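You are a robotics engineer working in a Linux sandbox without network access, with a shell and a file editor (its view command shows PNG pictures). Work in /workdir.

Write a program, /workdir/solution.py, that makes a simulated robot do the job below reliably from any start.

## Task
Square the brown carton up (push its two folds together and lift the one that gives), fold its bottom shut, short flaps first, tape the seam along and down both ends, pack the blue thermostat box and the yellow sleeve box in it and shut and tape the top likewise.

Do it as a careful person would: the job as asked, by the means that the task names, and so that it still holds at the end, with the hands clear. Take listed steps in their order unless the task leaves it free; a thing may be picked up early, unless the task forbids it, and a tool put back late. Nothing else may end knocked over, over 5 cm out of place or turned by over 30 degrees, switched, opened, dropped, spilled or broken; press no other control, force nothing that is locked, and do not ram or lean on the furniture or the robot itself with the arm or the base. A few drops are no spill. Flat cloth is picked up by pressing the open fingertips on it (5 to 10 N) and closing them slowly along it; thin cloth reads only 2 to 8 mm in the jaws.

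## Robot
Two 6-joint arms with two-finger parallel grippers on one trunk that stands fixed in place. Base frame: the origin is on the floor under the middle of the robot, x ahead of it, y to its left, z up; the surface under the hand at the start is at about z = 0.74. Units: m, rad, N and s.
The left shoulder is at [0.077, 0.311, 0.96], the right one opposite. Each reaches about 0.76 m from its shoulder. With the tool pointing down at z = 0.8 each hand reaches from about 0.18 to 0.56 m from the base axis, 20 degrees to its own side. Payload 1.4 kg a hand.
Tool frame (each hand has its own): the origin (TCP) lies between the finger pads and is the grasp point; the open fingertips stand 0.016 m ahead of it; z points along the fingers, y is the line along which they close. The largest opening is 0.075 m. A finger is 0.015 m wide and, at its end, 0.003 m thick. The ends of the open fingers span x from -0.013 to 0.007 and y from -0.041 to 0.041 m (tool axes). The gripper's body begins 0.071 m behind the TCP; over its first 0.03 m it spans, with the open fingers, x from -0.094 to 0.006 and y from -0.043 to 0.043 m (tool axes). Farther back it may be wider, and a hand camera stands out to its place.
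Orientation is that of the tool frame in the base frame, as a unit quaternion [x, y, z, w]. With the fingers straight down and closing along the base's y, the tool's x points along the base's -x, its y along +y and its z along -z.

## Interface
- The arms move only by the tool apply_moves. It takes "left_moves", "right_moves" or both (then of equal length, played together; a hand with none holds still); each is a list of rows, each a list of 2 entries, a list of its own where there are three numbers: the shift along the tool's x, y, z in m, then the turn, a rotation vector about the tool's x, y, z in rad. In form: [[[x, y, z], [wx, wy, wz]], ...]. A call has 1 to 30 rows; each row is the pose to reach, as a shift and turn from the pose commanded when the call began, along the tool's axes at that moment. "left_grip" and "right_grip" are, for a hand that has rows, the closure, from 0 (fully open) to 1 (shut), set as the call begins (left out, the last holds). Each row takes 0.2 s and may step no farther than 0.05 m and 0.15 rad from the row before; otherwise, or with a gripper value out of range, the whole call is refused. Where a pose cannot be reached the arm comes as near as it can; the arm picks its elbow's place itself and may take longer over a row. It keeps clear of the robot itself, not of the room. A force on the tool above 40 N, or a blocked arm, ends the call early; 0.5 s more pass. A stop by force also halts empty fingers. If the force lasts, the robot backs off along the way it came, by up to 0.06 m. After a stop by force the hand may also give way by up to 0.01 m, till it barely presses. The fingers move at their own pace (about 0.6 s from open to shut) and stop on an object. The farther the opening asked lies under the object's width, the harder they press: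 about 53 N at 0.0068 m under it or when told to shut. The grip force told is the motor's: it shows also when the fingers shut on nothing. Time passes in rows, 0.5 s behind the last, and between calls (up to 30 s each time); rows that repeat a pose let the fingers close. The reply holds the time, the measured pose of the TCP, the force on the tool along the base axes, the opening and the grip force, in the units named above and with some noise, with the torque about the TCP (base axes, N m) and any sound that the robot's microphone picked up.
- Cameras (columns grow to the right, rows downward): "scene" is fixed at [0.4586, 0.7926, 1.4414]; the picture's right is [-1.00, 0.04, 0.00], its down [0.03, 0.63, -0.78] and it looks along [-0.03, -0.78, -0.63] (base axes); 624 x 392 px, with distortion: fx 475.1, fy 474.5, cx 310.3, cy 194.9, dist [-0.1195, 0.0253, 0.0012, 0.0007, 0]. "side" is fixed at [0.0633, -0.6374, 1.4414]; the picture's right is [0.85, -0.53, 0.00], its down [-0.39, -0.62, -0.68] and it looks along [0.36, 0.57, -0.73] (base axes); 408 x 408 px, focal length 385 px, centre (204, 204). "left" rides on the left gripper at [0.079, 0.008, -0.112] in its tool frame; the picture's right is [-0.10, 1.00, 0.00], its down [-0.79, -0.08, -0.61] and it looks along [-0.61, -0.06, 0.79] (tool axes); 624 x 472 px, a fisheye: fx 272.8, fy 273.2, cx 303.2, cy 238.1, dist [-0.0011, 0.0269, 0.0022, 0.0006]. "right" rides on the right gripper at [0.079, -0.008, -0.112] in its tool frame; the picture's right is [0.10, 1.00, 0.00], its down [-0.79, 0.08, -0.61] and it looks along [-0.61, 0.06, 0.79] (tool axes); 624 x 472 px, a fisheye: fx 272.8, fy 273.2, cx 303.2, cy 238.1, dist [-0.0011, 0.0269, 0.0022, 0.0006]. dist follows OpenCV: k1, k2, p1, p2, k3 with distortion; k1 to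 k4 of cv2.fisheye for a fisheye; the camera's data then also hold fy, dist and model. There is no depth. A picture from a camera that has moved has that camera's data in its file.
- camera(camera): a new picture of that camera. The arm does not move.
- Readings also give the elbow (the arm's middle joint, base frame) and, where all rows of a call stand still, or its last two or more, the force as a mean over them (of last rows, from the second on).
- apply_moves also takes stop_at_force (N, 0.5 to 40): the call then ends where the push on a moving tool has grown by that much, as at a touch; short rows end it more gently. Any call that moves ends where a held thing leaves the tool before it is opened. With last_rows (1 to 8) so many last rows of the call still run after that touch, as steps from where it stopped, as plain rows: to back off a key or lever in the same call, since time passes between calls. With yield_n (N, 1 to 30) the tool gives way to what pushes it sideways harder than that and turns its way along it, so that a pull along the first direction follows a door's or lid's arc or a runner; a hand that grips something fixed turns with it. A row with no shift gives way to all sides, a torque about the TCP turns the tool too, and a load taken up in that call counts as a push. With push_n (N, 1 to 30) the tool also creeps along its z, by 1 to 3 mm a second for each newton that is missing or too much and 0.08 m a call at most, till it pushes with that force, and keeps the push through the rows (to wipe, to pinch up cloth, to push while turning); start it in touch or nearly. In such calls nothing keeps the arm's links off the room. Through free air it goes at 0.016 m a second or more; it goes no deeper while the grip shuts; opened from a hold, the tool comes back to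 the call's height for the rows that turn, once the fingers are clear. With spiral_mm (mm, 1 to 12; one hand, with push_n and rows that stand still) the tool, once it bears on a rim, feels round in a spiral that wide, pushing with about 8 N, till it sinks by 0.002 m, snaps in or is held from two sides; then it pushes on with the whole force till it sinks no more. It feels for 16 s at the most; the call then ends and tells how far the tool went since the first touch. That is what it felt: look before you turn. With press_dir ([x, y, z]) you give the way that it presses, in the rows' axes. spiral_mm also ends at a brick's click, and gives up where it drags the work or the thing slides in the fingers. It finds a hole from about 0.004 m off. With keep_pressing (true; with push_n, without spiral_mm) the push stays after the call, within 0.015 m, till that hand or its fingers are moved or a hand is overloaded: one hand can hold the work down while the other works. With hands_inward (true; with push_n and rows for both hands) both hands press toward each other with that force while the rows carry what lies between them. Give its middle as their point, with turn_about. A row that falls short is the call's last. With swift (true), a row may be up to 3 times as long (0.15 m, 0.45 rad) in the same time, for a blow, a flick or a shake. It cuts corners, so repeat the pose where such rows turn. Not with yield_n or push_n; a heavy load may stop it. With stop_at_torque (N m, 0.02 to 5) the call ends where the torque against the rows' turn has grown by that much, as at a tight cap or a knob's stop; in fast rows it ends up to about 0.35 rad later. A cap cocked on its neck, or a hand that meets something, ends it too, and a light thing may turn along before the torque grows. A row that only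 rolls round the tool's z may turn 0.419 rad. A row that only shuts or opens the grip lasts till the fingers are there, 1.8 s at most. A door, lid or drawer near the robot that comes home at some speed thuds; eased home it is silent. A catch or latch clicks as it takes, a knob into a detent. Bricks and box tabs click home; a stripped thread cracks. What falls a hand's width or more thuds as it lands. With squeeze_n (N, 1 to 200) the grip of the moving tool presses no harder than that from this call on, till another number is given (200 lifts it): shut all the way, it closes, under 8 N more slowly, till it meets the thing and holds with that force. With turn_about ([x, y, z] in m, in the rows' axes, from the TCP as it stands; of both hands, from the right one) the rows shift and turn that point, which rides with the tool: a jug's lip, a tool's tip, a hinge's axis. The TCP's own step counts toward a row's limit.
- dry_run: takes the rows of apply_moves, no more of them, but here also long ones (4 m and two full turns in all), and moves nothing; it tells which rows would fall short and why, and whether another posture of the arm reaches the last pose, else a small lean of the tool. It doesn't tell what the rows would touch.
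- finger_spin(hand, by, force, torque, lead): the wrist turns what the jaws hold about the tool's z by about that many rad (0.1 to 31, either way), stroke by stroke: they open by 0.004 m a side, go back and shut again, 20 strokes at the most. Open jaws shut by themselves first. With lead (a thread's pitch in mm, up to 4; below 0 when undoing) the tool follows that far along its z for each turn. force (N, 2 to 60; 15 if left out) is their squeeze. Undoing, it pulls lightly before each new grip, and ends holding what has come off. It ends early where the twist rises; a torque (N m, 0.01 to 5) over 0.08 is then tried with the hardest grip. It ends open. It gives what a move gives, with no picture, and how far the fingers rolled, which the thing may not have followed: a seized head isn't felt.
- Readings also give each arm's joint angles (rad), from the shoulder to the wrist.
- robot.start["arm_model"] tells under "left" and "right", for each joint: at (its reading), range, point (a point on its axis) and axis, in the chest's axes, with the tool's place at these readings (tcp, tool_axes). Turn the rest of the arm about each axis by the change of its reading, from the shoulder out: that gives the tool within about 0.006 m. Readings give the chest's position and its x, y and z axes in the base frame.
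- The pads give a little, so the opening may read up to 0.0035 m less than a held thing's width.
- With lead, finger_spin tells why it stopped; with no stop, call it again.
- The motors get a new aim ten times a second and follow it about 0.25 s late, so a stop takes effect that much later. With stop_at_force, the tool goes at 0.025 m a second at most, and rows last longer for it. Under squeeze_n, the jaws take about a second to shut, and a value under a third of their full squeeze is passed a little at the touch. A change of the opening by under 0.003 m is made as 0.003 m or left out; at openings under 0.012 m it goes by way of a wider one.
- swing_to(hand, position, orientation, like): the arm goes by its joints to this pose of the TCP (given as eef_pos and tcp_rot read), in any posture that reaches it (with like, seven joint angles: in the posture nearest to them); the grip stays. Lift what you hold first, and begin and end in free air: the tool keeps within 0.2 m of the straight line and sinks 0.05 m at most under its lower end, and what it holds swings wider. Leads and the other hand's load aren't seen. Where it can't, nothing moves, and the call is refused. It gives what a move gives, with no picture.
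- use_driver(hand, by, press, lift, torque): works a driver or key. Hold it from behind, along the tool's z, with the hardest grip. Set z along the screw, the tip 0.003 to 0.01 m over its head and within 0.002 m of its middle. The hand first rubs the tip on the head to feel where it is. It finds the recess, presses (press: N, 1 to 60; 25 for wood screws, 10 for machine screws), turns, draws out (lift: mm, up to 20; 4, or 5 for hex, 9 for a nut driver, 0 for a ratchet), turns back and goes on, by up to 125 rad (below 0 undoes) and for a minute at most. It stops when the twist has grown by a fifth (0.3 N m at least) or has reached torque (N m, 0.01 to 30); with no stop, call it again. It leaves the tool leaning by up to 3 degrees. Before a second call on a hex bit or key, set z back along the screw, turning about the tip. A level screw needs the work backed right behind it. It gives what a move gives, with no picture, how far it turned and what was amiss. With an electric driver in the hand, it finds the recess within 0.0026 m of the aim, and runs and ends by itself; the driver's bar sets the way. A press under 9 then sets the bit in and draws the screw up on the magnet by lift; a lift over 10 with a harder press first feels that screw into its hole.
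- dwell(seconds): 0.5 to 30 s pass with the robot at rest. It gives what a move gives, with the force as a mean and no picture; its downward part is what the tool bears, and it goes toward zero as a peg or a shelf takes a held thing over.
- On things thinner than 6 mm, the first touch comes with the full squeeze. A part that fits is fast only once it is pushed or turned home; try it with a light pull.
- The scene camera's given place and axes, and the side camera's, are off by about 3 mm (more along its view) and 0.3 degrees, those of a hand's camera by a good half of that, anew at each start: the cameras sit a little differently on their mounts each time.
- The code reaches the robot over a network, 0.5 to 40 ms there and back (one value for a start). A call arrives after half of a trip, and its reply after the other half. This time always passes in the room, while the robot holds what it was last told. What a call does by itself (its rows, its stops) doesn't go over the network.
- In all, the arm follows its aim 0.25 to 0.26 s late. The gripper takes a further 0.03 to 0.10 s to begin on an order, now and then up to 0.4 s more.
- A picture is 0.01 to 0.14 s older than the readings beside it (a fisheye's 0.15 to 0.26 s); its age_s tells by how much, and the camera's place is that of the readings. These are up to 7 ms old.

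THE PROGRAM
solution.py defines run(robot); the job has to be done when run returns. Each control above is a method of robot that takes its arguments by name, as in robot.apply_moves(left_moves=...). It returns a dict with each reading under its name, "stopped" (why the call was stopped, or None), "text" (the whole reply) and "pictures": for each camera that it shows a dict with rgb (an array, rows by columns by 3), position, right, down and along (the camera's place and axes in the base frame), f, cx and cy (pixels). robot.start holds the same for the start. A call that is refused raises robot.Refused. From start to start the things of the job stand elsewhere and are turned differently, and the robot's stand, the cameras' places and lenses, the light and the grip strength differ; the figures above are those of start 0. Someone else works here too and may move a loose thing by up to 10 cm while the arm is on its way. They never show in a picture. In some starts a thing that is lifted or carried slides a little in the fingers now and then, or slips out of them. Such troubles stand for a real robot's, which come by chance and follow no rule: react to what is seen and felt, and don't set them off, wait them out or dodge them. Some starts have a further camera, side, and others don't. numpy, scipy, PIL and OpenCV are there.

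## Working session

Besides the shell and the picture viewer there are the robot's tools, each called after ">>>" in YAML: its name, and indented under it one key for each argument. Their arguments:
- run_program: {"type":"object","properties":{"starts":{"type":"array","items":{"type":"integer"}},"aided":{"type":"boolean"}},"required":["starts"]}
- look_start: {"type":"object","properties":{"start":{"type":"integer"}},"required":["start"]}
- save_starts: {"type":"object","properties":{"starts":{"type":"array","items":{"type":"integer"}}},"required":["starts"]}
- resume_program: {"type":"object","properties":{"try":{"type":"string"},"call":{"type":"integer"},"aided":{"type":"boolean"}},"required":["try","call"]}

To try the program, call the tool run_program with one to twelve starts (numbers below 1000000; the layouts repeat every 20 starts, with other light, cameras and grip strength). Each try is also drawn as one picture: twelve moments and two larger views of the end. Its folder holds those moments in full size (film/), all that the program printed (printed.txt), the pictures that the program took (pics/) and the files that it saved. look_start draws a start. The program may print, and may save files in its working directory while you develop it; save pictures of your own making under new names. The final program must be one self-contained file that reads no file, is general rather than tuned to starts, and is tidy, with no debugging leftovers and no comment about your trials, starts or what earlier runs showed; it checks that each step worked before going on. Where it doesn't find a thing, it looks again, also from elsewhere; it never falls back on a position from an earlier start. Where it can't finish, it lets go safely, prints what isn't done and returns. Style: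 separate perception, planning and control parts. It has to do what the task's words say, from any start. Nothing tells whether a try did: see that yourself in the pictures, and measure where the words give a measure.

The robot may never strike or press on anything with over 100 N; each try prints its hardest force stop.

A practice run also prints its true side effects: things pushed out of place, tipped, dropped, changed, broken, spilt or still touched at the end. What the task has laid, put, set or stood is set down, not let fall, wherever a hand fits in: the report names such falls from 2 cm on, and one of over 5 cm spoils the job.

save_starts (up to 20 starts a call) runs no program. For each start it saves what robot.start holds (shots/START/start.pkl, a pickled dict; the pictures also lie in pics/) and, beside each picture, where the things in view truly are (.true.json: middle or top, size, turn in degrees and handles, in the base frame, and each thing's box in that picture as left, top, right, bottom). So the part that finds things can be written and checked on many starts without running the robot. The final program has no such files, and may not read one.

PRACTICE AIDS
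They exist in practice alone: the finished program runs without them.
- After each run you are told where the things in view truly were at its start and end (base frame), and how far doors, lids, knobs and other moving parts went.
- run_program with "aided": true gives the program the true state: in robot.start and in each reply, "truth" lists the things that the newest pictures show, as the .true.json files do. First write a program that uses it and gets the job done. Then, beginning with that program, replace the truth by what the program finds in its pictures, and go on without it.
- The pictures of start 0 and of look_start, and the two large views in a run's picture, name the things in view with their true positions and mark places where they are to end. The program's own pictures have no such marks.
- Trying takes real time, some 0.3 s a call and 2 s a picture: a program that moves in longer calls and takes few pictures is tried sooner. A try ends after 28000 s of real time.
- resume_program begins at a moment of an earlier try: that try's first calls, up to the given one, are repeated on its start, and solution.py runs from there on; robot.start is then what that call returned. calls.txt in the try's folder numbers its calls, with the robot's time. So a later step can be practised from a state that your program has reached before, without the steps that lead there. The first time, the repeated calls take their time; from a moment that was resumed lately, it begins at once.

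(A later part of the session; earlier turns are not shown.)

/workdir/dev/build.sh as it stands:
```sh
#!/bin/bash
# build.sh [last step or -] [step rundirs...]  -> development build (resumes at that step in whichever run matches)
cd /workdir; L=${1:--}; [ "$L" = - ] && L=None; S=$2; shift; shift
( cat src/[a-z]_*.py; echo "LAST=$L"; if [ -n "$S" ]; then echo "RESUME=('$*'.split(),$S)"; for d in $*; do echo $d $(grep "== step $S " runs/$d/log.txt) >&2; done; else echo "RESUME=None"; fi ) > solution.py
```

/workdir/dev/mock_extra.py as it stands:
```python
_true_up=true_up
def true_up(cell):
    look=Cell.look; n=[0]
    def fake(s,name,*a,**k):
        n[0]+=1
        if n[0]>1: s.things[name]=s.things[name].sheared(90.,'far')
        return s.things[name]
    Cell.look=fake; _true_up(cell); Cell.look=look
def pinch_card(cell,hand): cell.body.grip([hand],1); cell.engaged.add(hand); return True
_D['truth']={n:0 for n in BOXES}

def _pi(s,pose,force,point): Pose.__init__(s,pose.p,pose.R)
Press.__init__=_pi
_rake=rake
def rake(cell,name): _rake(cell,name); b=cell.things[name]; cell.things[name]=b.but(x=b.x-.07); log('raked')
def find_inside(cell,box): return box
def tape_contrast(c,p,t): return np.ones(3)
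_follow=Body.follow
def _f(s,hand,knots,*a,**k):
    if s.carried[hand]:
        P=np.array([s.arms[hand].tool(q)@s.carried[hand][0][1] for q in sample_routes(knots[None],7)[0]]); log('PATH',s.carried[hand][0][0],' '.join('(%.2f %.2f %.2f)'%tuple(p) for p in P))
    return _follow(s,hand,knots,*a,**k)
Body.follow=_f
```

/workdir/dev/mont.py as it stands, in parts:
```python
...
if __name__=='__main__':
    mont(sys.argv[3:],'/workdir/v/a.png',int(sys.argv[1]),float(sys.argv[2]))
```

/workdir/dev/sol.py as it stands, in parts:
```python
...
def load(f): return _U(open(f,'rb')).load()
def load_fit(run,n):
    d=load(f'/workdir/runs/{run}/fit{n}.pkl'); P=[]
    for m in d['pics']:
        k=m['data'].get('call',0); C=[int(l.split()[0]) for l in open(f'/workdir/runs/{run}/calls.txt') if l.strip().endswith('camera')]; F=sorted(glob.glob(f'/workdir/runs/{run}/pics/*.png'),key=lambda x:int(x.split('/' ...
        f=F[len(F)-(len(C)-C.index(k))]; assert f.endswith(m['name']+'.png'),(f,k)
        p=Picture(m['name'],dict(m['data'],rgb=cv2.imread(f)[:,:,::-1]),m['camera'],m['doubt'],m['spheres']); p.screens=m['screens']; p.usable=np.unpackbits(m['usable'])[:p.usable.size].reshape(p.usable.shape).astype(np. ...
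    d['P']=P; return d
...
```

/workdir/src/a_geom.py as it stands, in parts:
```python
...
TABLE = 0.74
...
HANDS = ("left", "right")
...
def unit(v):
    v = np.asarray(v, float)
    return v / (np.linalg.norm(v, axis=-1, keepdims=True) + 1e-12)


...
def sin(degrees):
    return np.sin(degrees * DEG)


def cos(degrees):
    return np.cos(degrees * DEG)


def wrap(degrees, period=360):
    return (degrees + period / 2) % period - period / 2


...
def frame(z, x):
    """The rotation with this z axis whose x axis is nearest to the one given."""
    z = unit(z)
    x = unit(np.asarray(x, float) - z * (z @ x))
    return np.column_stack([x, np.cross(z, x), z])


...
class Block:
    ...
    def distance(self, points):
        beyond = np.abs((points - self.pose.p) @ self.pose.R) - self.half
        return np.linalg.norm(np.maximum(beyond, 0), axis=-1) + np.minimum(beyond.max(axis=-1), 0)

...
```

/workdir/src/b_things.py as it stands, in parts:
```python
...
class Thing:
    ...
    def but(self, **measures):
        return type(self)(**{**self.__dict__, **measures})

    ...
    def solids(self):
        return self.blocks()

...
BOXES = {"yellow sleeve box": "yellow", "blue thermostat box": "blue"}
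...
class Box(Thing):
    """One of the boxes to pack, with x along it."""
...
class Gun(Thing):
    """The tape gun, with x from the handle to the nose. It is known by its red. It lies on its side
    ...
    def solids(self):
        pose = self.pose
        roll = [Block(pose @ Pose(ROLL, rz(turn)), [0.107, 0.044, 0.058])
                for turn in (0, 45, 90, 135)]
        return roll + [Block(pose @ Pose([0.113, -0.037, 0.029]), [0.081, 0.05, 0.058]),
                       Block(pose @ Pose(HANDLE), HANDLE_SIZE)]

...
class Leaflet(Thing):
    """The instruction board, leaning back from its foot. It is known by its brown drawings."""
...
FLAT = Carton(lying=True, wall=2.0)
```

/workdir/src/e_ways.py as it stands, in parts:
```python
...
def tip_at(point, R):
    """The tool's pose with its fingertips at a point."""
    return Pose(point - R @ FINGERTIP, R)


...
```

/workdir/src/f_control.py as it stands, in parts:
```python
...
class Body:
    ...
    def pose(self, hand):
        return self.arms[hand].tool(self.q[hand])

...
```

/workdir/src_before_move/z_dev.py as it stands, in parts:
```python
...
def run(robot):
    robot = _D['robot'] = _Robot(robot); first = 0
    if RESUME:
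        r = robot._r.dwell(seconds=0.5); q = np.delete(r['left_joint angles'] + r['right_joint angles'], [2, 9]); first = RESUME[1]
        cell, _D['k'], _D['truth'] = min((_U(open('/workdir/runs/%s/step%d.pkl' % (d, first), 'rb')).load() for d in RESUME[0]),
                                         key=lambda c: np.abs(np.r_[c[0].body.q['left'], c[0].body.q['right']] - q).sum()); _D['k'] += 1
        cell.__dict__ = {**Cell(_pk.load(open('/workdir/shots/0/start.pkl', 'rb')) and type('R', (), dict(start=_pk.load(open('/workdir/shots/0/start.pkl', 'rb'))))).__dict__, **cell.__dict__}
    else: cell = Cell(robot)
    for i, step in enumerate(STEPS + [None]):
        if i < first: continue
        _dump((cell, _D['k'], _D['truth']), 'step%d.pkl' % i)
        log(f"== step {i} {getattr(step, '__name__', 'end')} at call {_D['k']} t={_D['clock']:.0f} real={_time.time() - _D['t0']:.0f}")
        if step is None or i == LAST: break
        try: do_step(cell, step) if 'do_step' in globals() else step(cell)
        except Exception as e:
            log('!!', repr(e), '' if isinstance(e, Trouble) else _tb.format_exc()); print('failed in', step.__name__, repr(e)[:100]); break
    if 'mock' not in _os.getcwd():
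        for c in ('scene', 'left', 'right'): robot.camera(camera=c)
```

```bash
cd /workdir; wc -c runs/087*/printed.txt; cat > dev/tp <<'E'
#!/usr/bin/env python3
# tp RUNDIR... -> v/a.png : the pictures of the tape checks, one row per try
import sys, glob, os, cv2, numpy as np
rows = []
def crop(f, w=230, h=190, scene=False):
    im = cv2.imread(f); b, g, r = np.log(np.moveaxis(cv2.GaussianBlur(im, (0, 0), 1).astype(float), -1, 0) + 4)
    warm = r - b; warm -= np.median(warm); green = g - (r + b) / 2; green -= np.median(green)
    m = ((warm > .27) & (np.abs(green - .045) < .14)).astype(np.uint8)
    if scene: m[:60] = 0; m[:, :150] = 0; m[:, 480:] = 0
    m = cv2.morphologyEx(m, cv2.MORPH_OPEN, np.ones((9, 9)))
    n, lab, st, cen = cv2.connectedComponentsWithStats(m)
    if n < 2: return cv2.resize(im, (w, h))
    k = 1 + np.argmax(st[1:, 4] / (1 + (np.linalg.norm(cen[1:] - [im.shape[1] / 2, im.shape[0] * .38], axis=1) / 90) ** 2)); x, y, W, H = st[k, :4]
    s = max(W / w, H / h) * 1.15
    return cv2.warpAffine(im, np.array([[1 / s, 0, w / 2 - (x + W / 2) / s], [0, 1 / s, h / 2 - (y + H / 2) / s]]), (w, h), flags=cv2.INTER_CUBIC)
for d in sys.argv[1:]:
    d = d if os.path.isdir(d) else '/workdir/runs/' + d
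    P = sorted((int(os.path.basename(f).split('_')[0]), os.path.basename(f).split('_')[1][:-4], f) for f in glob.glob(d + '/pics/*.png'))
    hits = [(a, b, c) for a, b, c in zip(P, P[1:], P[2:]) if (a[1], b[1], c[1]) == ('left', 'right', 'scene') and 1 < b[0] - a[0] < 6 and c[0] == b[0] + 1 and a[0] > 120]
    print(d, [h[0][0] for h in hits])
    groups = []
    for h in hits:
        if not groups or h[0][0] - groups[-1][0][0] > 14: groups.append(h)
    if len(groups) > 2: k = int(np.argmax(np.diff([g[0][0] for g in groups]))); groups = [groups[k], groups[-1]]
    ims = [crop(p[2], scene=p[1] == 'scene') for h in groups for p in h]
    ims += [np.zeros((190, 230, 3), np.uint8)] * (6 - len(ims))
    row = np.hstack(ims); cv2.putText(row, d.split('start')[-1], (3, 16), 0, .55, (0, 0, 255), 2); rows.append(row)
cv2.imwrite('/workdir/v/a.png', np.vstack(rows))
E
chmod +x dev/tp; dev/tp runs/087*
```

```text
0 runs/087_start1000/printed.txt
0 runs/087_start1001/printed.txt
0 runs/087_start1003/printed.txt
0 runs/087_start1004/printed.txt
0 runs/087_start1005/printed.txt
0 runs/087_start1006/printed.txt
0 runs/087_start1007/printed.txt
0 runs/087_start1009/printed.txt
0 total
runs/087_start1000 [258, 412]
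runs/087_start1001 [260, 413, 419]
runs/087_start1003 [276, 471]
runs/087_start1004 [284, 438]
runs/087_start1005 [242, 391]
runs/087_start1006 [260, 455]
runs/087_start1007 [282, 288, 442, 448]
runs/087_start1009 [272, 425, 431]
```

View /workdir/v/a.png

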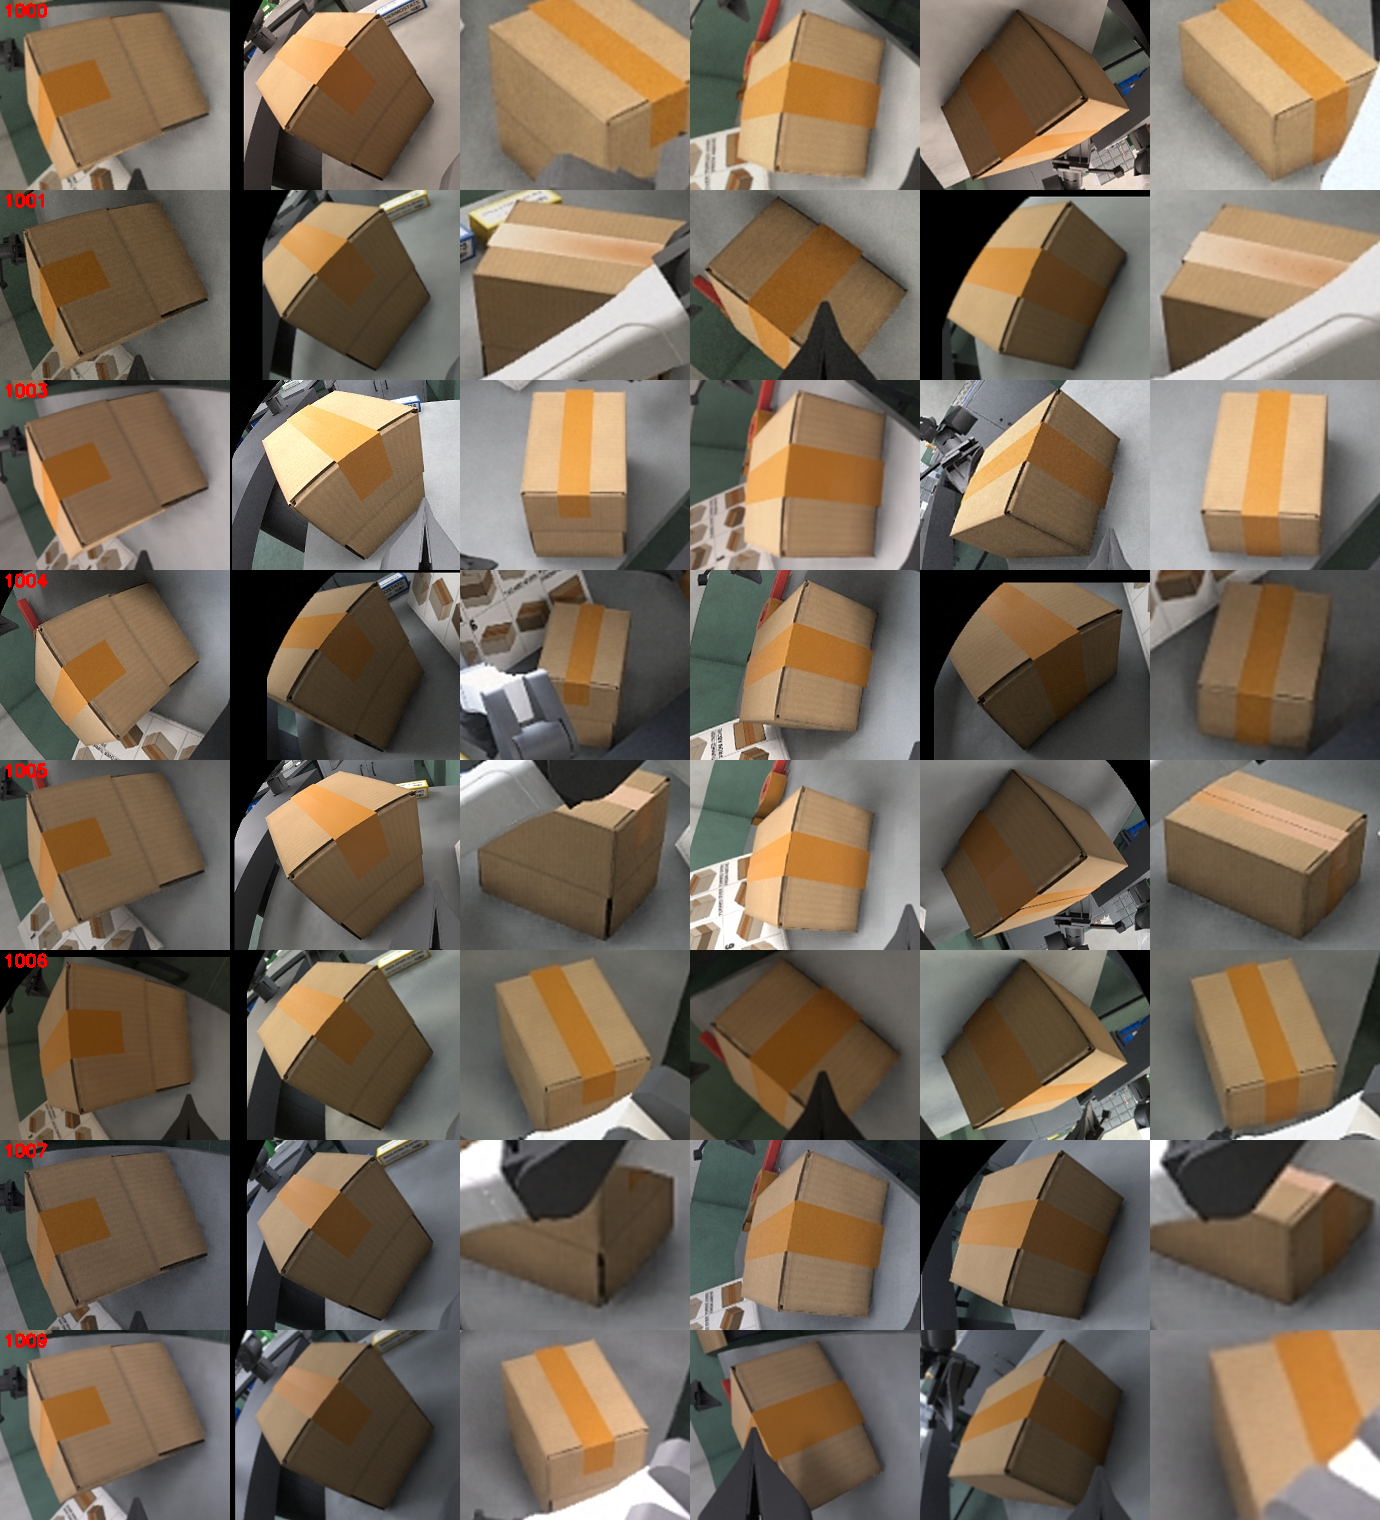

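```bash
cd /workdir && cat > dev/ends <<'E'
#!/usr/bin/env python3
# ends RUNDIR... -> v/a.png : last film frame of each try
import sys, glob, cv2, numpy as np
ims = []
for d in sys.argv[1:]:
    im = cv2.imread(sorted(glob.glob(d + '/film/*.png'))[-1]); im = cv2.resize(im, (400, int(400 * im.shape[0] / im.shape[1])), interpolation=cv2.INTER_AREA)
    im = cv2.resize(im, (400, 260)); cv2.putText(im, d.split('start')[-1], (3, 16), 0, .55, (0, 0, 255), 2); ims.append(im)
ims += [ims[0] * 0] * (-len(ims) % 4)
cv2.imwrite('/workdir/v/a.png', np.vstack([np.hstack(ims[i:i + 4]) for i in range(0, len(ims), 4)]))
E
chmod +x dev/ends; dev/ends runs/087*
```

```text
(no output)
```

View /workdir/v/a.png

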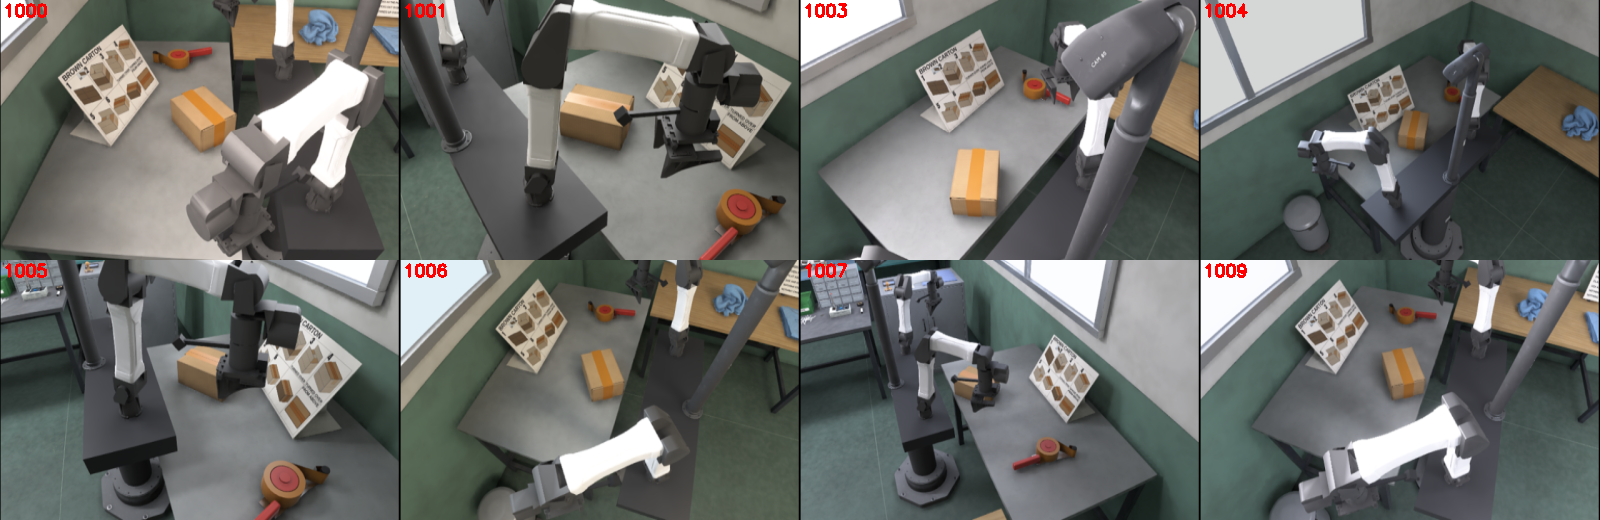

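```bash
cd /workdir && cat dev/mock3.py; ls dev; cat dev/sp | head -60
```

```text
"""offline check of planning: perfect arms, perfect sight.  mock3.py STARTS"""
import sys,pickle,numpy as np,os,json,time
from scipy.spatial.transform import Rotation as Rot
L=json.load(open('/workdir/dev/layouts.json')); src=open('/workdir/solution.py').read()
def one(a):
    d=f'/tmp/mock/{a}'; os.system(f'rm -rf {d}'); os.makedirs(d); os.chdir(d)
    ns={}; exec(compile(src,'/workdir/solution.py','exec'),ns); ns['RESUME']=None; Pose=ns['Pose']; lay=L[str(a)]; cellbox=[]; low={}
    class M:
        class Refused(Exception): pass
        def __init__(s):
            s.start=pickle.load(open(f'/workdir/shots/{a}/start.pkl','rb')); s.cur={k:v for k,v in s.start.items() if k!='pictures'}; s.cur.update(text='heard: rip snap',stopped=None)
        def apply_moves(s,**k):
            Q={}
            for h in('left','right'):
                Q[h]=np.delete(s.cur[h+'_joint angles'],2)[None]
                if h+'_moves' in k:
                    P=Pose(s.cur[h+'_eef_pos'],Rot.from_quat(s.cur[h+'_tcp_rot']).as_matrix()); W=[P@Pose(d,Rot.from_rotvec(w).as_matrix()) for d,w in k[h+'_moves']]
                    for u,v in zip([P]+W,W):
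                        dd,aa=u.apart(v); assert dd<.05 and aa<8.59,('row',dd,aa)
                    Q[h]=np.array([ns['IDEAL'][h].joints(x) for x in W]); q=Q[h][-1]; P=W[-1]; m=ns['joint_margin'](Q[h]).min(); low['margin']=min(low.get('margin',(9,)),(round(m,2),ns['_D']['k']))
                    s.cur[h+'_eef_pos']=list(P.p); s.cur[h+'_tcp_rot']=Rot.from_matrix(P.R).as_quat().tolist(); s.cur[h+'_joint angles']=[q[0],q[1],0,*q[2:]]
                    if h+'_grip' in k:
                        w=.075*(1-k[h+'_grip'])
                        if w<.01 and cellbox:
                            c=cellbox[0]
                            if c.held[h]: w=s.cur[h+'_gripper_width']
                            elif s.cur[h+'_gripper_width']>.02:
                                for n,t in c.things.items():
                                    if min(b.distance(c.body.arms[h].tool(q).p) for b in t.solids())<.004: w=max(w,.054 if 'box' in n else .022 if 'gun' in n else .003)
                        s.cur[h+'_gripper_width']=w
                    s.cur['clock']+=.2*len(W)*(h=='left' or 'left_moves' not in k)
            if cellbox:
                c=cellbox[0]; S={}
                for h in Q:
                    r=c.room(h,[n for n in c.things if n!='leaflet'],alone=True); r.blocks=c.things['leaflet'].solids() if 'leaflet' in c.things else []
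                    low['fixed']=min(low.get('fixed',(9,)),(round(r.gap(Q[h],0).min(),3),ns['_D']['k'],h)); S[h]=r.arm.spheres(Q[h],r.tool_spheres)
                (A,ra),(B,rb)=S.values(); low['arms']=min(low.get('arms',(9,)),(round((np.linalg.norm(A[:,:,None]-B[:,None],axis=-1)-ra[:,None]-rb).min(),3),ns['_D']['k']))
            s.cur['clock']+=.5; return dict(s.cur)
        def camera(s,camera): return dict(pictures={camera:{}})
        def dwell(s,seconds): return dict(s.cur)
    def put(cell,n,t): x,y,yaw=lay[n]; cell.things[n]=t.but(x=x,y=y,yaw=yaw)
    def survey(cell): cellbox.append(cell); put(cell,'carton',ns['FLAT']); put(cell,'leaflet',ns['Leaflet']())
    def calibrate(cell):
        if os.environ.get('ERR'):
          rng=np.random.default_rng([int(os.environ['ERR']),int(a)])
          for h in ('right','left'): cell.body.arms[h]=ns['Arm'](h,ns['ARM_DOUBTS']*np.clip(rng.normal(size=15),-2,2)); ns['log']('cal',h,cell.body.arms[h].offsets*57.3)
        if os.environ.get('CAL'):
          for h in ('right','left'):
            cell.rest(ns['OTHER'][h]); P,_=ns['viewpoints'](cell.room(h),cell.eyes.mounts[h],cell.things['carton'].pose.p,far=.45 if h=='left' else .36,steepness=32); ns['log']('views',len(P))
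            for q in ns['spread_out'](P,cell.body.q[h],5): cell.travel(h,q)
    def find_things(cell):
        put(cell,'tape gun',ns['Gun']()); cell.unknown=[]
        for n,c in ns['BOXES'].items(): put(cell,n,ns['Box'](name=n,colour=c))
    ns['STEPS'][:3]=[survey,calibrate,find_things]; C=ns['Cell']
    ns['ATTEMPTS']=1; C.look=lambda s,name,*a,**k: s.things[name]; C.measure=lambda s,t,*a,**k: t[0]; C.seek=C.measure; ns['Eyes'].take=lambda s,*n:[]
    ns['feel_and_look']=lambda cell,h,*a,**k: cell.held[h]
    if os.path.exists('/workdir/dev/mock_extra.py'): exec(open('/workdir/dev/mock_extra.py').read(),ns)
    t=time.time(); ns['run'](M()); print('start',a,ns['_D']['k'],'calls',round(ns['_D']['clock']),'s robot',round(time.time()-t),'s cpu',low,flush=True)
if __name__=='__main__':
    import multiprocessing as mp
    A=sys.argv[1:] if sys.argv[1]!='all' else range(20)
    with mp.Pool(2,maxtasksperchild=1) as p: p.map(one,A,1)
build.sh
calfit.py
cam.py
camfits.pkl
cl
col.py
crop.sh
ctl.py
ed.py
ends
exp1.py
exp10.py
exp11.py
exp12.py
exp13.py
exp14.py
exp15.py
exp16.py
exp17.py
exp18.py
exp19.py
exp2.py
exp20.py
exp21.py
exp22.py
exp23.py
exp24.py
exp25.py
exp3.py
exp4.py
exp5.py
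exp5b.py
exp6.py
exp7.py
exp8.py
exp9.py
fake.py
final.sh
gun.py
kin.py
layouts.json
lg
lg.sh
lib.py
mk.sh
mock.py
mock2.py
mock3.py
mock_extra.py
mont.py
move_defs.py
old_t_cal.py
opt_tape.py
pv
py
rec.py
show.sh
sm
sol.py
sp
sq.py
t.py
tp
#!/bin/bash
rm -f /workdir/v/a.png; ( echo "exec(open('/workdir/dev/sol.py').read())"; cat ) > /tmp/s2.py; OMP_NUM_THREADS=1 python3 /tmp/s2.py "$@"
```

```bash
cd /workdir && python3 - <<'E'
import json
L=json.load(open('dev/layouts.json'))
for k in range(20):
    print(k,'  '.join(f"{n[:4]} {v[0]:.2f} {v[1]:.2f} {v[2]:.0f}" for n,v in sorted(L[str(k)].items())))
E
cat dev/mock_extra.py; head -50 dev/rec.py; cat dev/sm
```

```text
0 blue 0.46 0.10 -64  cart 0.39 -0.20 -1  leaf 0.67 -0.20 -17  tape 0.50 -0.58 21  yell 0.58 0.27 14
1 blue 0.28 0.01 9  cart 0.36 -0.25 -22  leaf 0.62 -0.30 -5  tape 0.44 -0.62 1  yell 0.54 0.05 -23
2 blue 0.40 -0.07 34  cart 0.47 -0.35 -4  leaf 0.67 -0.32 -12  tape 0.49 -0.67 15  yell 0.58 0.02 80
3 blue 0.56 -0.06 -14  cart 0.41 -0.35 3  leaf 0.69 -0.45 1  tape 0.51 -0.72 0  yell 0.39 -0.03 112
4 blue 0.30 0.03 -161  cart 0.32 -0.25 6  leaf 0.49 -0.12 1  tape 0.37 -0.59 -9  yell 0.37 0.17 172
5 blue 0.45 -0.06 109  cart 0.31 -0.33 4  leaf 0.56 -0.27 -7  tape 0.37 -0.63 21  yell 0.44 0.12 3
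6 blue 0.52 0.01 -16  cart 0.45 -0.23 0  leaf 0.73 -0.25 -1  tape 0.48 -0.59 10  yell 0.49 0.18 1
7 blue 0.63 -0.07 -34  cart 0.42 -0.31 30  leaf 0.75 -0.32 -1  tape 0.53 -0.68 30  yell 0.44 -0.03 6
8 blue 0.46 -0.03 -123  cart 0.49 -0.34 5  leaf 0.74 -0.30 1  tape 0.53 -0.65 -11  yell 0.64 -0.09 -179
9 blue 0.43 0.01 -180  cart 0.44 -0.23 1  leaf 0.73 -0.25 -1  tape 0.49 -0.59 16  yell 0.48 0.17 83
10 blue 0.45 0.04 -178  cart 0.36 -0.26 16  leaf 0.61 -0.19 -3  tape 0.39 -0.52 19  yell 0.39 0.17 54
11 blue 0.56 0.05 -148  cart 0.45 -0.22 -11  leaf 0.67 -0.25 0  tape 0.43 -0.59 9  yell 0.50 0.22 41
12 blue 0.28 0.03 143  cart 0.33 -0.30 -12  leaf 0.51 -0.23 -15  tape 0.45 -0.58 -5  yell 0.50 0.16 -85
13 blue 0.46 -0.01 -38  cart 0.32 -0.29 26  leaf 0.59 -0.22 -1  tape 0.46 -0.63 15  yell 0.30 0.14 -156
14 blue 0.47 -0.08 -20  cart 0.44 -0.33 -0  leaf 0.73 -0.35 1  tape 0.49 -0.71 16  yell 0.52 0.08 -88
15 blue 0.51 -0.06 163  cart 0.47 -0.32 1  leaf 0.62 -0.26 -4  tape 0.46 -0.59 -2  yell 0.42 0.09 -17
16 blue 0.39 -0.02 124  cart 0.38 -0.32 -31  leaf 0.67 -0.24 -8  tape 0.47 -0.69 -6  yell 0.61 0.04 -168
17 blue 0.61 -0.12 -86  cart 0.45 -0.33 0  leaf 0.73 -0.35 -2  tape 0.49 -0.69 10  yell 0.48 0.12 -111
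18 blue 0.45 0.05 -2  cart 0.30 -0.23 0  leaf 0.57 -0.25 0  tape 0.34 -0.59 4  yell 0.31 0.18 -102
19 blue 0.41 0.10 -89  cart 0.40 -0.23 3  leaf 0.68 -0.11 -9  tape 0.52 -0.57 18  yell 0.52 0.21 -124
_true_up=true_up
def true_up(cell):
    look=Cell.look; n=[0]
    def fake(s,name,*a,**k):
        n[0]+=1
        if n[0]>1: s.things[name]=s.things[name].sheared(90.,'far')
        return s.things[name]
    Cell.look=fake; _true_up(cell); Cell.look=look
def pinch_card(cell,hand): cell.body.grip([hand],1); cell.engaged.add(hand); return True
_D['truth']={n:0 for n in BOXES}

def _pi(s,pose,force,point): Pose.__init__(s,pose.p,pose.R)
Press.__init__=_pi
_rake=rake
def rake(cell,name): _rake(cell,name); b=cell.things[name]; cell.things[name]=b.but(x=b.x-.07); log('raked')
def find_inside(cell,box): return box
def tape_contrast(c,p,t): return np.ones(3)
_follow=Body.follow
def _f(s,hand,knots,*a,**k):
    if s.carried[hand]:
        P=np.array([s.arms[hand].tool(q)@s.carried[hand][0][1] for q in sample_routes(knots[None],7)[0]]); log('PATH',s.carried[hand][0][0],' '.join('(%.2f %.2f %.2f)'%tuple(p) for p in P))
    return _follow(s,hand,knots,*a,**k)
Body.follow=_f

import pickle as _pk, os as _os, zlib as _z
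class _Rec:
    """practice only: records replies, replays them up to the resumed call"""
    def __init__(s,robot):
        s._r=robot; s.Refused=robot.Refused; s.k=0; _os.makedirs('rec',exist_ok=True)
        if RESUME:
            s.start=s._load(0)[2]
        else:
            s.start=robot.start; s._save(0,('start',{},robot.start))
    def _save(s,k,x): open('rec/%04d.pkl'%k,'wb').write(_pk.dumps(x))
    def _load(s,k):
        f='/workdir/runs/%s/rec/%04d.pkl'%(RESUME[0],k)
        try: _os.link(f,'rec/%04d.pkl'%k)
        except OSError: open('rec/%04d.pkl'%k,'wb').write(open(f,'rb').read())
        return _pk.load(open(f,'rb'))
    def __getattr__(s,name):
        def call(**a):
            s.k+=1
            if RESUME and s.k<=RESUME[1]:
                n,a0,r=s._load(s.k)
                if n!=name: raise SystemExit('replay mismatch at %d: %s %s'%(s.k,n,name))
                for key in a:
                    if key.endswith('_moves') and (key not in a0 or np.abs(np.array(a[key][-1])-np.array(a0[key][-1])).max()>2e-3):
                        print('replay differs at',s.k,key)
                if s.k==RESUME[1]: log('======== live from call',s.k)
                if isinstance(r,str): raise s.Refused(r)
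                return r
            try: r=getattr(s._r,name)(**a)
            except s.Refused as e:
                s._save(s.k,(name,a,str(e))); raise
            s._save(s.k,(name,a,r)); return r
        return call
_run=run
def run(robot):
    global REC
    REC=_Rec(robot)
    try: _run(REC)
    except SystemExit as e: print('exit:',e)
#!/bin/bash
# sm RUNNUMBER [regex] : retries and stops of all its starts, with their step
for d in /workdir/runs/$1_start*; do echo "${d##*_}:"; awk -v re="${2:-!!|stopped|out of reach|thud}" '/^== step /{s=$3} /^ \[[0-9]+\]/{c=$1} $0 ~ re {print " s" s, c, $0}' $d/log.txt | sed -E 's/ +/ /g; s/; the commanded.*//' | cut -c1-${W:-130} | head -${N:-12}; done
```

```bash
cd /workdir && dev/build.sh - && dev/sp <<'E'
import json
L=json.load(open('/workdir/dev/layouts.json'))
mk={'carton':FLAT,'leaflet':Leaflet(),'tape gun':Gun(),**{n:Box(name=n,colour=c) for n,c in BOXES.items()}}
def gaps(lay):
    T={n:mk[n].but(x=v[0],y=v[1],yaw=v[2]) for n,v in lay.items()}; G={}
    for a in T:
        P=np.vstack([b.pose@(b.half*np.array(list(product(np.linspace(-1,1,9),np.linspace(-1,1,9),(-1,1))))) for b in T[a].solids()])
        for b in T:
            if a!=b: k=tuple(sorted((a[:4],b[:4]))); G[k]=min(G.get(k,9),min(s.distance(P).min() for s in T[b].solids()))
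    return G
G=[gaps(L[str(k)]) for k in range(20)]; least={k:min(g[k] for g in G) for k in G[0]}; print({k:round(v,3) for k,v in least.items()})
A={n:np.array([L[str(k)][n] for k in range(20)]) for n in mk}
for s in range(100,220):
    rng=np.random.default_rng(s)
    while True:
        lay={}
        for n in mk:
            sd={'carton':(.03,.03,12),'leaflet':(.03,.04,7),'tape gun':(.03,.03,14)}.get(n,(.05,.05,90))
            v=A[n][s%20]+rng.normal(size=3)*sd; v[2]=wrap(v[2]); lay[n]=list(np.clip(v,A[n].min(0)-[.012,.012,8],A[n].max(0)+[.012,.012,8]))
        g=gaps(lay)
        if all(g[k]>max(min(least[k],.03)-.01,.003) for k in g): break
    L[str(s)]=lay
json.dump(L,open('/workdir/dev/layouts.json','w'))
E
sed -i "s#shots/{a}/start.pkl#shots/{int(a)%20}/start.pkl#" dev/mock3.py; OMP_NUM_THREADS=1 ERR=1 python3 dev/mock3.py $(seq 100 135) > /tmp/m1.txt; grep -H '!!' /tmp/mock/1??/log.txt | cut -c1-160
```

```text
{('cart', 'leaf'): 0.012, ('cart', 'tape'): 0.011, ('blue', 'cart'): 0.014, ('cart', 'yell'): 0.028, ('leaf', 'tape'): 0.071, ('blue', 'leaf'): 0.05, ('leaf', 'yell'): 0.028, ('blue', 'tape'): 0.415, ('tape', 'yell'): 0.465, ('blue', 'yell'): 0.028}
/tmp/mock/102/log.txt:!! retry the arms have no room to reach the yellow sleeve box
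/tmp/mock/102/log.txt:!! Trouble('the arms have no room to reach the yellow sleeve box') 
/tmp/mock/108/log.txt:!! retry the arms have no room to reach the yellow sleeve box
/tmp/mock/108/log.txt:!! Trouble('the arms have no room to reach the yellow sleeve box') 
/tmp/mock/113/log.txt:!! retry the arms have no room to slide the carton
/tmp/mock/113/log.txt:!! Trouble('the arms have no room to slide the carton') 
/tmp/mock/130/log.txt:!! retry the arms have no room to slide the carton
/tmp/mock/130/log.txt:!! Trouble('the arms have no room to slide the carton') 
```

```bash
cd /workdir && OMP_NUM_THREADS=1 ERR=1 python3 dev/mock3.py $(seq 136 171) > /tmp/m2.txt; grep -H '!! retry' /tmp/mock/1??/log.txt | cut -c1-160; python3 - <<'E'
import json,re
L=json.load(open('/workdir/dev/layouts.json'))
import glob
for k in range(100,172):
    if '!!' in open(f'/tmp/mock/{k}/log.txt').read(): print(k,'  '.join(f"{n[:4]} {v[0]:.2f} {v[1]:.2f} {v[2]:.0f}" for n,v in sorted(L[str(k)].items())))
for l in open('/tmp/m1.txt').readlines()+open('/tmp/m2.txt').readlines():
    if '{' in l:
        d=eval(l[l.index('{'):])
        if d and (d['fixed'][0]<0 or d['arms'][0]<0.002): print(l[:10],d)
E
```

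```text
/tmp/mock/102/log.txt:!! retry the arms have no room to reach the yellow sleeve box
/tmp/mock/108/log.txt:!! retry the arms have no room to reach the yellow sleeve box
/tmp/mock/113/log.txt:!! retry the arms have no room to slide the carton
/tmp/mock/130/log.txt:!! retry the arms have no room to slide the carton
/tmp/mock/144/log.txt:!! retry the arms have no room to stand the carton up
/tmp/mock/146/log.txt:!! retry the arms have no room to reach the blue thermostat box
/tmp/mock/148/log.txt:!! retry the arms have no room to reach the yellow sleeve box
/tmp/mock/167/log.txt:!! retry the arms have no room to take the carton between them
102 blue 0.30 -0.08 -148  cart 0.50 -0.36 -14  leaf 0.69 -0.27 -14  tape 0.50 -0.72 30  yell 0.65 0.05 82
108 blue 0.47 -0.07 -168  cart 0.47 -0.36 8  leaf 0.76 -0.28 -6  tape 0.54 -0.66 -19  yell 0.65 -0.10 -56
113 blue 0.45 -0.01 -114  cart 0.28 -0.35 29  leaf 0.62 -0.23 -9  tape 0.47 -0.59 16  yell 0.29 0.24 -61
130 blue 0.40 0.01 80  cart 0.32 -0.27 38  leaf 0.61 -0.25 -10  tape 0.42 -0.51 8  yell 0.39 0.19 73
144 blue 0.33 -0.01 168  cart 0.28 -0.29 -5  leaf 0.48 -0.15 7  tape 0.38 -0.58 -19  yell 0.36 0.24 -160
146 blue 0.61 0.03 12  cart 0.46 -0.20 -6  leaf 0.74 -0.22 9  tape 0.49 -0.57 18  yell 0.44 0.17 -4
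148 blue 0.46 0.03 -104  cart 0.48 -0.29 -1  leaf 0.74 -0.33 -4  tape 0.52 -0.64 -18  yell 0.65 -0.05 144
167 blue 0.64 -0.07 36  cart 0.42 -0.36 31  leaf 0.72 -0.32 5  tape 0.54 -0.66 1  yell 0.44 -0.04 -56
start 104  {'margin': (0.02, 50), 'fixed': (-0.001, 168, 'left'), 'arms': (0.015, 186)}
start 112  {'margin': (0.02, 163), 'fixed': (-0.002, 168, 'left'), 'arms': (0.009, 188)}
start 132  {'margin': (0.05, 159), 'fixed': (-0.015, 27, 'right'), 'arms': (0.004, 188)}
start 144  {'margin': (0.09, 10), 'fixed': (-0.001, 27, 'left'), 'arms': (0.16, 38)}
start 150  {'margin': (0.14, 152), 'fixed': (0.015, 112, 'left'), 'arms': (0.001, 80)}
start 162  {'margin': (0.03, 211), 'fixed': (-0.001, 83, 'right'), 'arms': (0.014, 192)}
```

```bash
cd /workdir && cat dev/sol.py; for k in 102 108 146 148; do echo; grep -v "^ \[" /tmp/mock/$k/log.txt | grep -v TEXT | cut -c1-140 | tail -9; done
```

```text
# loads the built solution for offline use:  exec(open('/workdir/dev/sol.py').read())
import os,pickle,glob,json,time
os.makedirs('/tmp/w',exist_ok=True); os.chdir('/tmp/w')
exec(compile(open('/workdir/solution.py').read(),'/workdir/solution.py','exec'))
_s=open('/workdir/dev/lib.py').read(); exec(_s[_s.index('def rq('):])
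def log(*a): print(*a)
def load(f): return _U(open(f,'rb')).load()
def load_fit(run,n):
    d=load(f'/workdir/runs/{run}/fit{n}.pkl'); P=[]
    for m in d['pics']:
        k=m['data'].get('call',0); C=[int(l.split()[0]) for l in open(f'/workdir/runs/{run}/calls.txt') if l.strip().endswith('camera')]; F=sorted(glob.glob(f'/workdir/runs/{run}/pics/*.png'),key=lambda x:int(x.split('/')[-1].split('_')[0]))
        f=F[len(F)-(len(C)-C.index(k))]; assert f.endswith(m['name']+'.png'),(f,k)
        p=Picture(m['name'],dict(m['data'],rgb=cv2.imread(f)[:,:,::-1]),m['camera'],m['doubt'],m['spheres']); p.screens=m['screens']; p.usable=np.unpackbits(m['usable'])[:p.usable.size].reshape(p.usable.shape).astype(np.float32); P.append(p)
    d['P']=P; return d
def show_fits(items,cols=3,scale=.8,only=None):
    ims=[]
    for run,n in items:
        d=load_fit(run,n)
        ims+=[label(draw(p,d['thing'].blocks(),c,scale,mask=False),f"{run[:3]}/{run.split('start')[1]} fit{n} {p.name}") for p,c in zip(d['P'],d['cameras']) if not only or p.name in only]
    sheet(ims,cols)

def why(rooms, ways):
    B=[]
    for h,way in ways.items():
        r=rooms[h]; q=np.array([r.arm.joints(p) for p in way]); M=np.minimum(q-JOINT_LOW,JOINT_HIGH-q); i,j=np.unravel_index(M.argmin(),M.shape)
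        C,R=r.arm.spheres(q,r.tool_spheres); B.append((C,R)); o=f'{h}: margin {M.min():.2f} (pose {i} joint {j})'
        G={'shelf':SHELF.distance(C)-R,'table':C[...,2]-TABLE+.025-R}
        Ci,Ri=r.true_and_reckoned(q)[1]; G['mastI']=MAST_ZONE.distance(Ci)-Ri; G['shelfI']=SHELF.distance(Ci)-Ri
        if r.blocks: G['blocks']=np.min([b.distance(C) for b in r.blocks],axis=0)-R
        for n,g in G.items(): i,j=np.unravel_index(g.argmin(),g.shape); o+=f' {n} {g.min():.3f} (p{i} s{j})'
        print(o)
    if len(B)==2:
        (a,ra),(b,rb)=B; d=np.linalg.norm(a[:,:,None]-b[:,None],axis=-1)-ra[:,None]-rb; print('arms %.3f'%d.min(),np.unravel_index(d.argmin(),d.shape))

def tape_why(cell,carton):
    held = Gun(origin=Pose()).at(WORKING_GRASP.inv())
    rooms = {"left": cell.room("left", ["carton"], 0.0, alone=True), "right": cell.room("right", ["carton"], 0.022, held, alone=True)}
    first = roller_way(carton, held, [WAITING, ONTO_FIRST_END[0], FIRST_HALF[-2]])
    last = roller_way(carton, held, [*SECOND_HALF[:2], SECOND_HALF[4], SECOND_HALF[-1], *CUTTING, *LEAVING])
    left = [holding(carton, 0.075)] + [holding(carton, 0)] * 2 + [keeping(carton, 0)] * len(last)
    why(rooms, {"left": left, "right": first + last})
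    q={h:np.array([rooms[h].arm.joints(p) for p in w]) for h,w in {"left": left, "right": first + last}.items()}
    print('  between',rooms['left'].gap_to(q['left'],rooms['right'],q['right']))
def pic(run,k):
    C=[int(l.split()[0]) for l in open(f'/workdir/runs/{run}/calls.txt') if l.strip().endswith('camera')]; F=sorted(glob.glob(f'/workdir/runs/{run}/pics/*.png'),key=lambda x:int(x.split('/')[-1].split('_')[0]))
    return F[len(F)-(len(C)-C.index(k))]

cal left [ 0.138  0.101 -0.101 -1.218 -3.2   -2.605]
== step 2 find_things at call 0 t=0 real=0
== step 3 clear_the_table at call 0 t=0 real=0
choose move the blue thermostat box  0.015
choose move the blue thermostat box  0.015
choose move the blue thermostat box  0.015
PATH 2.0 (0.30 -0.08 0.80) (0.33 -0.02 0.80) (0.35 0.04 0.80) (0.35 0.09 0.80) (0.35 0.13 0.80) (0.34 0.17 0.80) (0.33 0.21 0.79)
!! retry the arms have no room to reach the yellow sleeve box
!! Trouble('the arms have no room to reach the yellow sleeve box') 

cal left [-0.497  0.128  0.474  3.648 -1.044  0.998]
== step 2 find_things at call 0 t=0 real=0
== step 3 clear_the_table at call 0 t=0 real=0
choose move the blue thermostat box  0.015
choose move the blue thermostat box  0.015
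choose move the blue thermostat box  0.015
PATH 2.0 (0.48 -0.07 0.80) (0.49 -0.03 0.80) (0.51 0.02 0.80) (0.51 0.07 0.80) (0.51 0.11 0.80) (0.51 0.16 0.80) (0.49 0.21 0.79)
!! retry the arms have no room to reach the yellow sleeve box
!! Trouble('the arms have no room to reach the yellow sleeve box') 

cal left [-0.482 -0.831  0.043 -0.478  0.907 -0.304]
== step 2 find_things at call 0 t=0 real=0
== step 3 clear_the_table at call 0 t=0 real=0
choose move the yellow sleeve box  0.015
choose move the yellow sleeve box  0.015
choose move the yellow sleeve box  0.015
PATH 2.0 (0.44 0.17 0.80) (0.45 0.17 0.80) (0.46 0.18 0.80) (0.47 0.18 0.80) (0.48 0.19 0.80) (0.49 0.20 0.80) (0.49 0.21 0.79)
!! retry the arms have no room to reach the blue thermostat box
!! Trouble('the arms have no room to reach the blue thermostat box') 

cal left [-0.217  0.678  0.009  3.281  0.653  1.771]
== step 2 find_things at call 0 t=0 real=0
== step 3 clear_the_table at call 0 t=0 real=0
choose move the blue thermostat box  0.015
choose move the blue thermostat box  0.015
choose move the blue thermostat box  0.015
PATH 2.0 (0.46 0.03 0.80) (0.47 0.06 0.80) (0.48 0.09 0.80) (0.48 0.12 0.80) (0.49 0.15 0.80) (0.49 0.18 0.80) (0.49 0.21 0.79)
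!! retry the arms have no room to reach the yellow sleeve box
!! Trouble('the arms have no room to reach the yellow sleeve box') 
```

```bash
cd /workdir && dev/sp <<'E'
for k,n in((102,0),(108,0),(146,1),(148,0)):
    cell=load(f'/tmp/mock/{k}/step3.pkl')[0]; names=list(BOXES); thing=cell.things[names[n]]; del cell.things[names[1-n]]
    rooms, block = cell.rooms(thing.name), thing.solids()[-1]
    middle = np.array([*block.pose.p[:2], TABLE])
    out = unit(middle - [0.25, np.clip(middle[1] + 0.15, -0.4, 0), TABLE])
    edge = np.min(block.half / (np.abs(out @ block.pose.R) + 1e-9))
    print(k,middle,out,edge)
    def way(dip):
        R = frame(cos(dip) * out - sin(dip) * Z, -out)
        stages = ((0, 0.07), (0.03, 0.06), (0.03, 0.02), (-0.06, 0.02), (-0.055, 0.07))
        return [tip_at(middle + out * (edge + beyond) + Z * z, R) for beyond, z in stages]
    for dip in (42,30):
        for h in HANDS: why(rooms,{h:way(dip)})
E
```

```text
102 [0.654 0.051 0.74 ] [0.992 0.126 0.   ] 0.02804326546822975
left: margin -0.44 (pose 1 joint 2) shelf 0.058 (p2 s1) table 0.053 (p3 s18) mastI 0.205 (p3 s0) shelfI 0.057 (p2 s1) blocks 0.132 (p2 s26)
right: margin -0.78 (pose 1 joint 2) shelf 0.040 (p2 s2) table 0.054 (p3 s25) mastI 0.199 (p3 s0) shelfI 0.034 (p2 s2) blocks 0.121 (p2 s25)
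left: margin 0.20 (pose 2 joint 2) shelf 0.072 (p2 s0) table 0.029 (p3 s44) mastI 0.203 (p3 s0) shelfI 0.071 (p2 s0) blocks 0.116 (p2 s26)
right: margin -0.48 (pose 2 joint 2) shelf 0.051 (p2 s2) table 0.030 (p3 s44) mastI 0.197 (p3 s1) shelfI 0.044 (p2 s2) blocks 0.116 (p2 s25)
108 [ 0.646 -0.105  0.74 ] [ 0.967 -0.256  0.   ] 0.04116518272466146
left: margin -0.91 (pose 1 joint 2) shelf 0.033 (p2 s2) table 0.054 (p2 s18) mastI 0.190 (p3 s1) shelfI 0.022 (p2 s2) blocks 0.079 (p3 s27)
right: margin -0.55 (pose 1 joint 2) shelf 0.056 (p2 s2) table 0.053 (p3 s25) mastI 0.211 (p3 s0) shelfI 0.049 (p2 s1) blocks 0.077 (p2 s44)
left: margin -0.59 (pose 2 joint 2) shelf 0.044 (p2 s1) table 0.030 (p3 s44) mastI 0.187 (p3 s1) shelfI 0.034 (p2 s2) blocks 0.073 (p3 s27)
right: margin -0.27 (pose 2 joint 2) shelf 0.065 (p2 s2) table 0.029 (p3 s44) mastI 0.208 (p3 s0) shelfI 0.055 (p2 s1) blocks 0.064 (p2 s18)
146 [0.605 0.025 0.74 ] [0.997 0.071 0.   ] 0.0680793857440608
left: margin -0.42 (pose 1 joint 2) shelf 0.054 (p2 s1) table 0.053 (p3 s18) mastI 0.203 (p3 s0) shelfI 0.057 (p2 s1) blocks 0.042 (p3 s44)
right: margin -0.62 (pose 1 joint 2) shelf 0.048 (p2 s2) table 0.054 (p3 s25) mastI 0.199 (p3 s0) shelfI 0.046 (p2 s1) blocks 0.037 (p2 s44)
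left: margin 0.26 (pose 2 joint 2) shelf 0.068 (p2 s0) table 0.029 (p3 s44) mastI 0.201 (p3 s0) shelfI 0.072 (p2 s0) blocks 0.017 (p3 s44)
right: margin -0.32 (pose 2 joint 2) shelf 0.055 (p2 s1) table 0.029 (p3 s44) mastI 0.196 (p3 s1) shelfI 0.054 (p2 s1) blocks 0.023 (p3 s44)
148 [ 0.654 -0.049  0.74 ] [ 0.993 -0.12   0.   ] 0.05560164056653101
left: margin -0.81 (pose 1 joint 2) shelf 0.036 (p2 s1) table 0.053 (p2 s18) mastI 0.198 (p3 s0) shelfI 0.036 (p2 s2) blocks 0.075 (p3 s27)
right: margin -0.77 (pose 1 joint 2) shelf 0.036 (p2 s2) table 0.054 (p2 s25) mastI 0.208 (p3 s0) shelfI 0.039 (p2 s1) blocks 0.049 (p2 s44)
left: margin -0.49 (pose 2 joint 2) shelf 0.044 (p2 s1) table 0.030 (p3 s44) mastI 0.196 (p3 s1) shelfI 0.048 (p2 s2) blocks 0.064 (p3 s44)
right: margin -0.46 (pose 2 joint 2) shelf 0.047 (p2 s2) table 0.030 (p3 s44) mastI 0.206 (p3 s0) shelfI 0.047 (p2 s1) blocks 0.051 (p2 s44)
```

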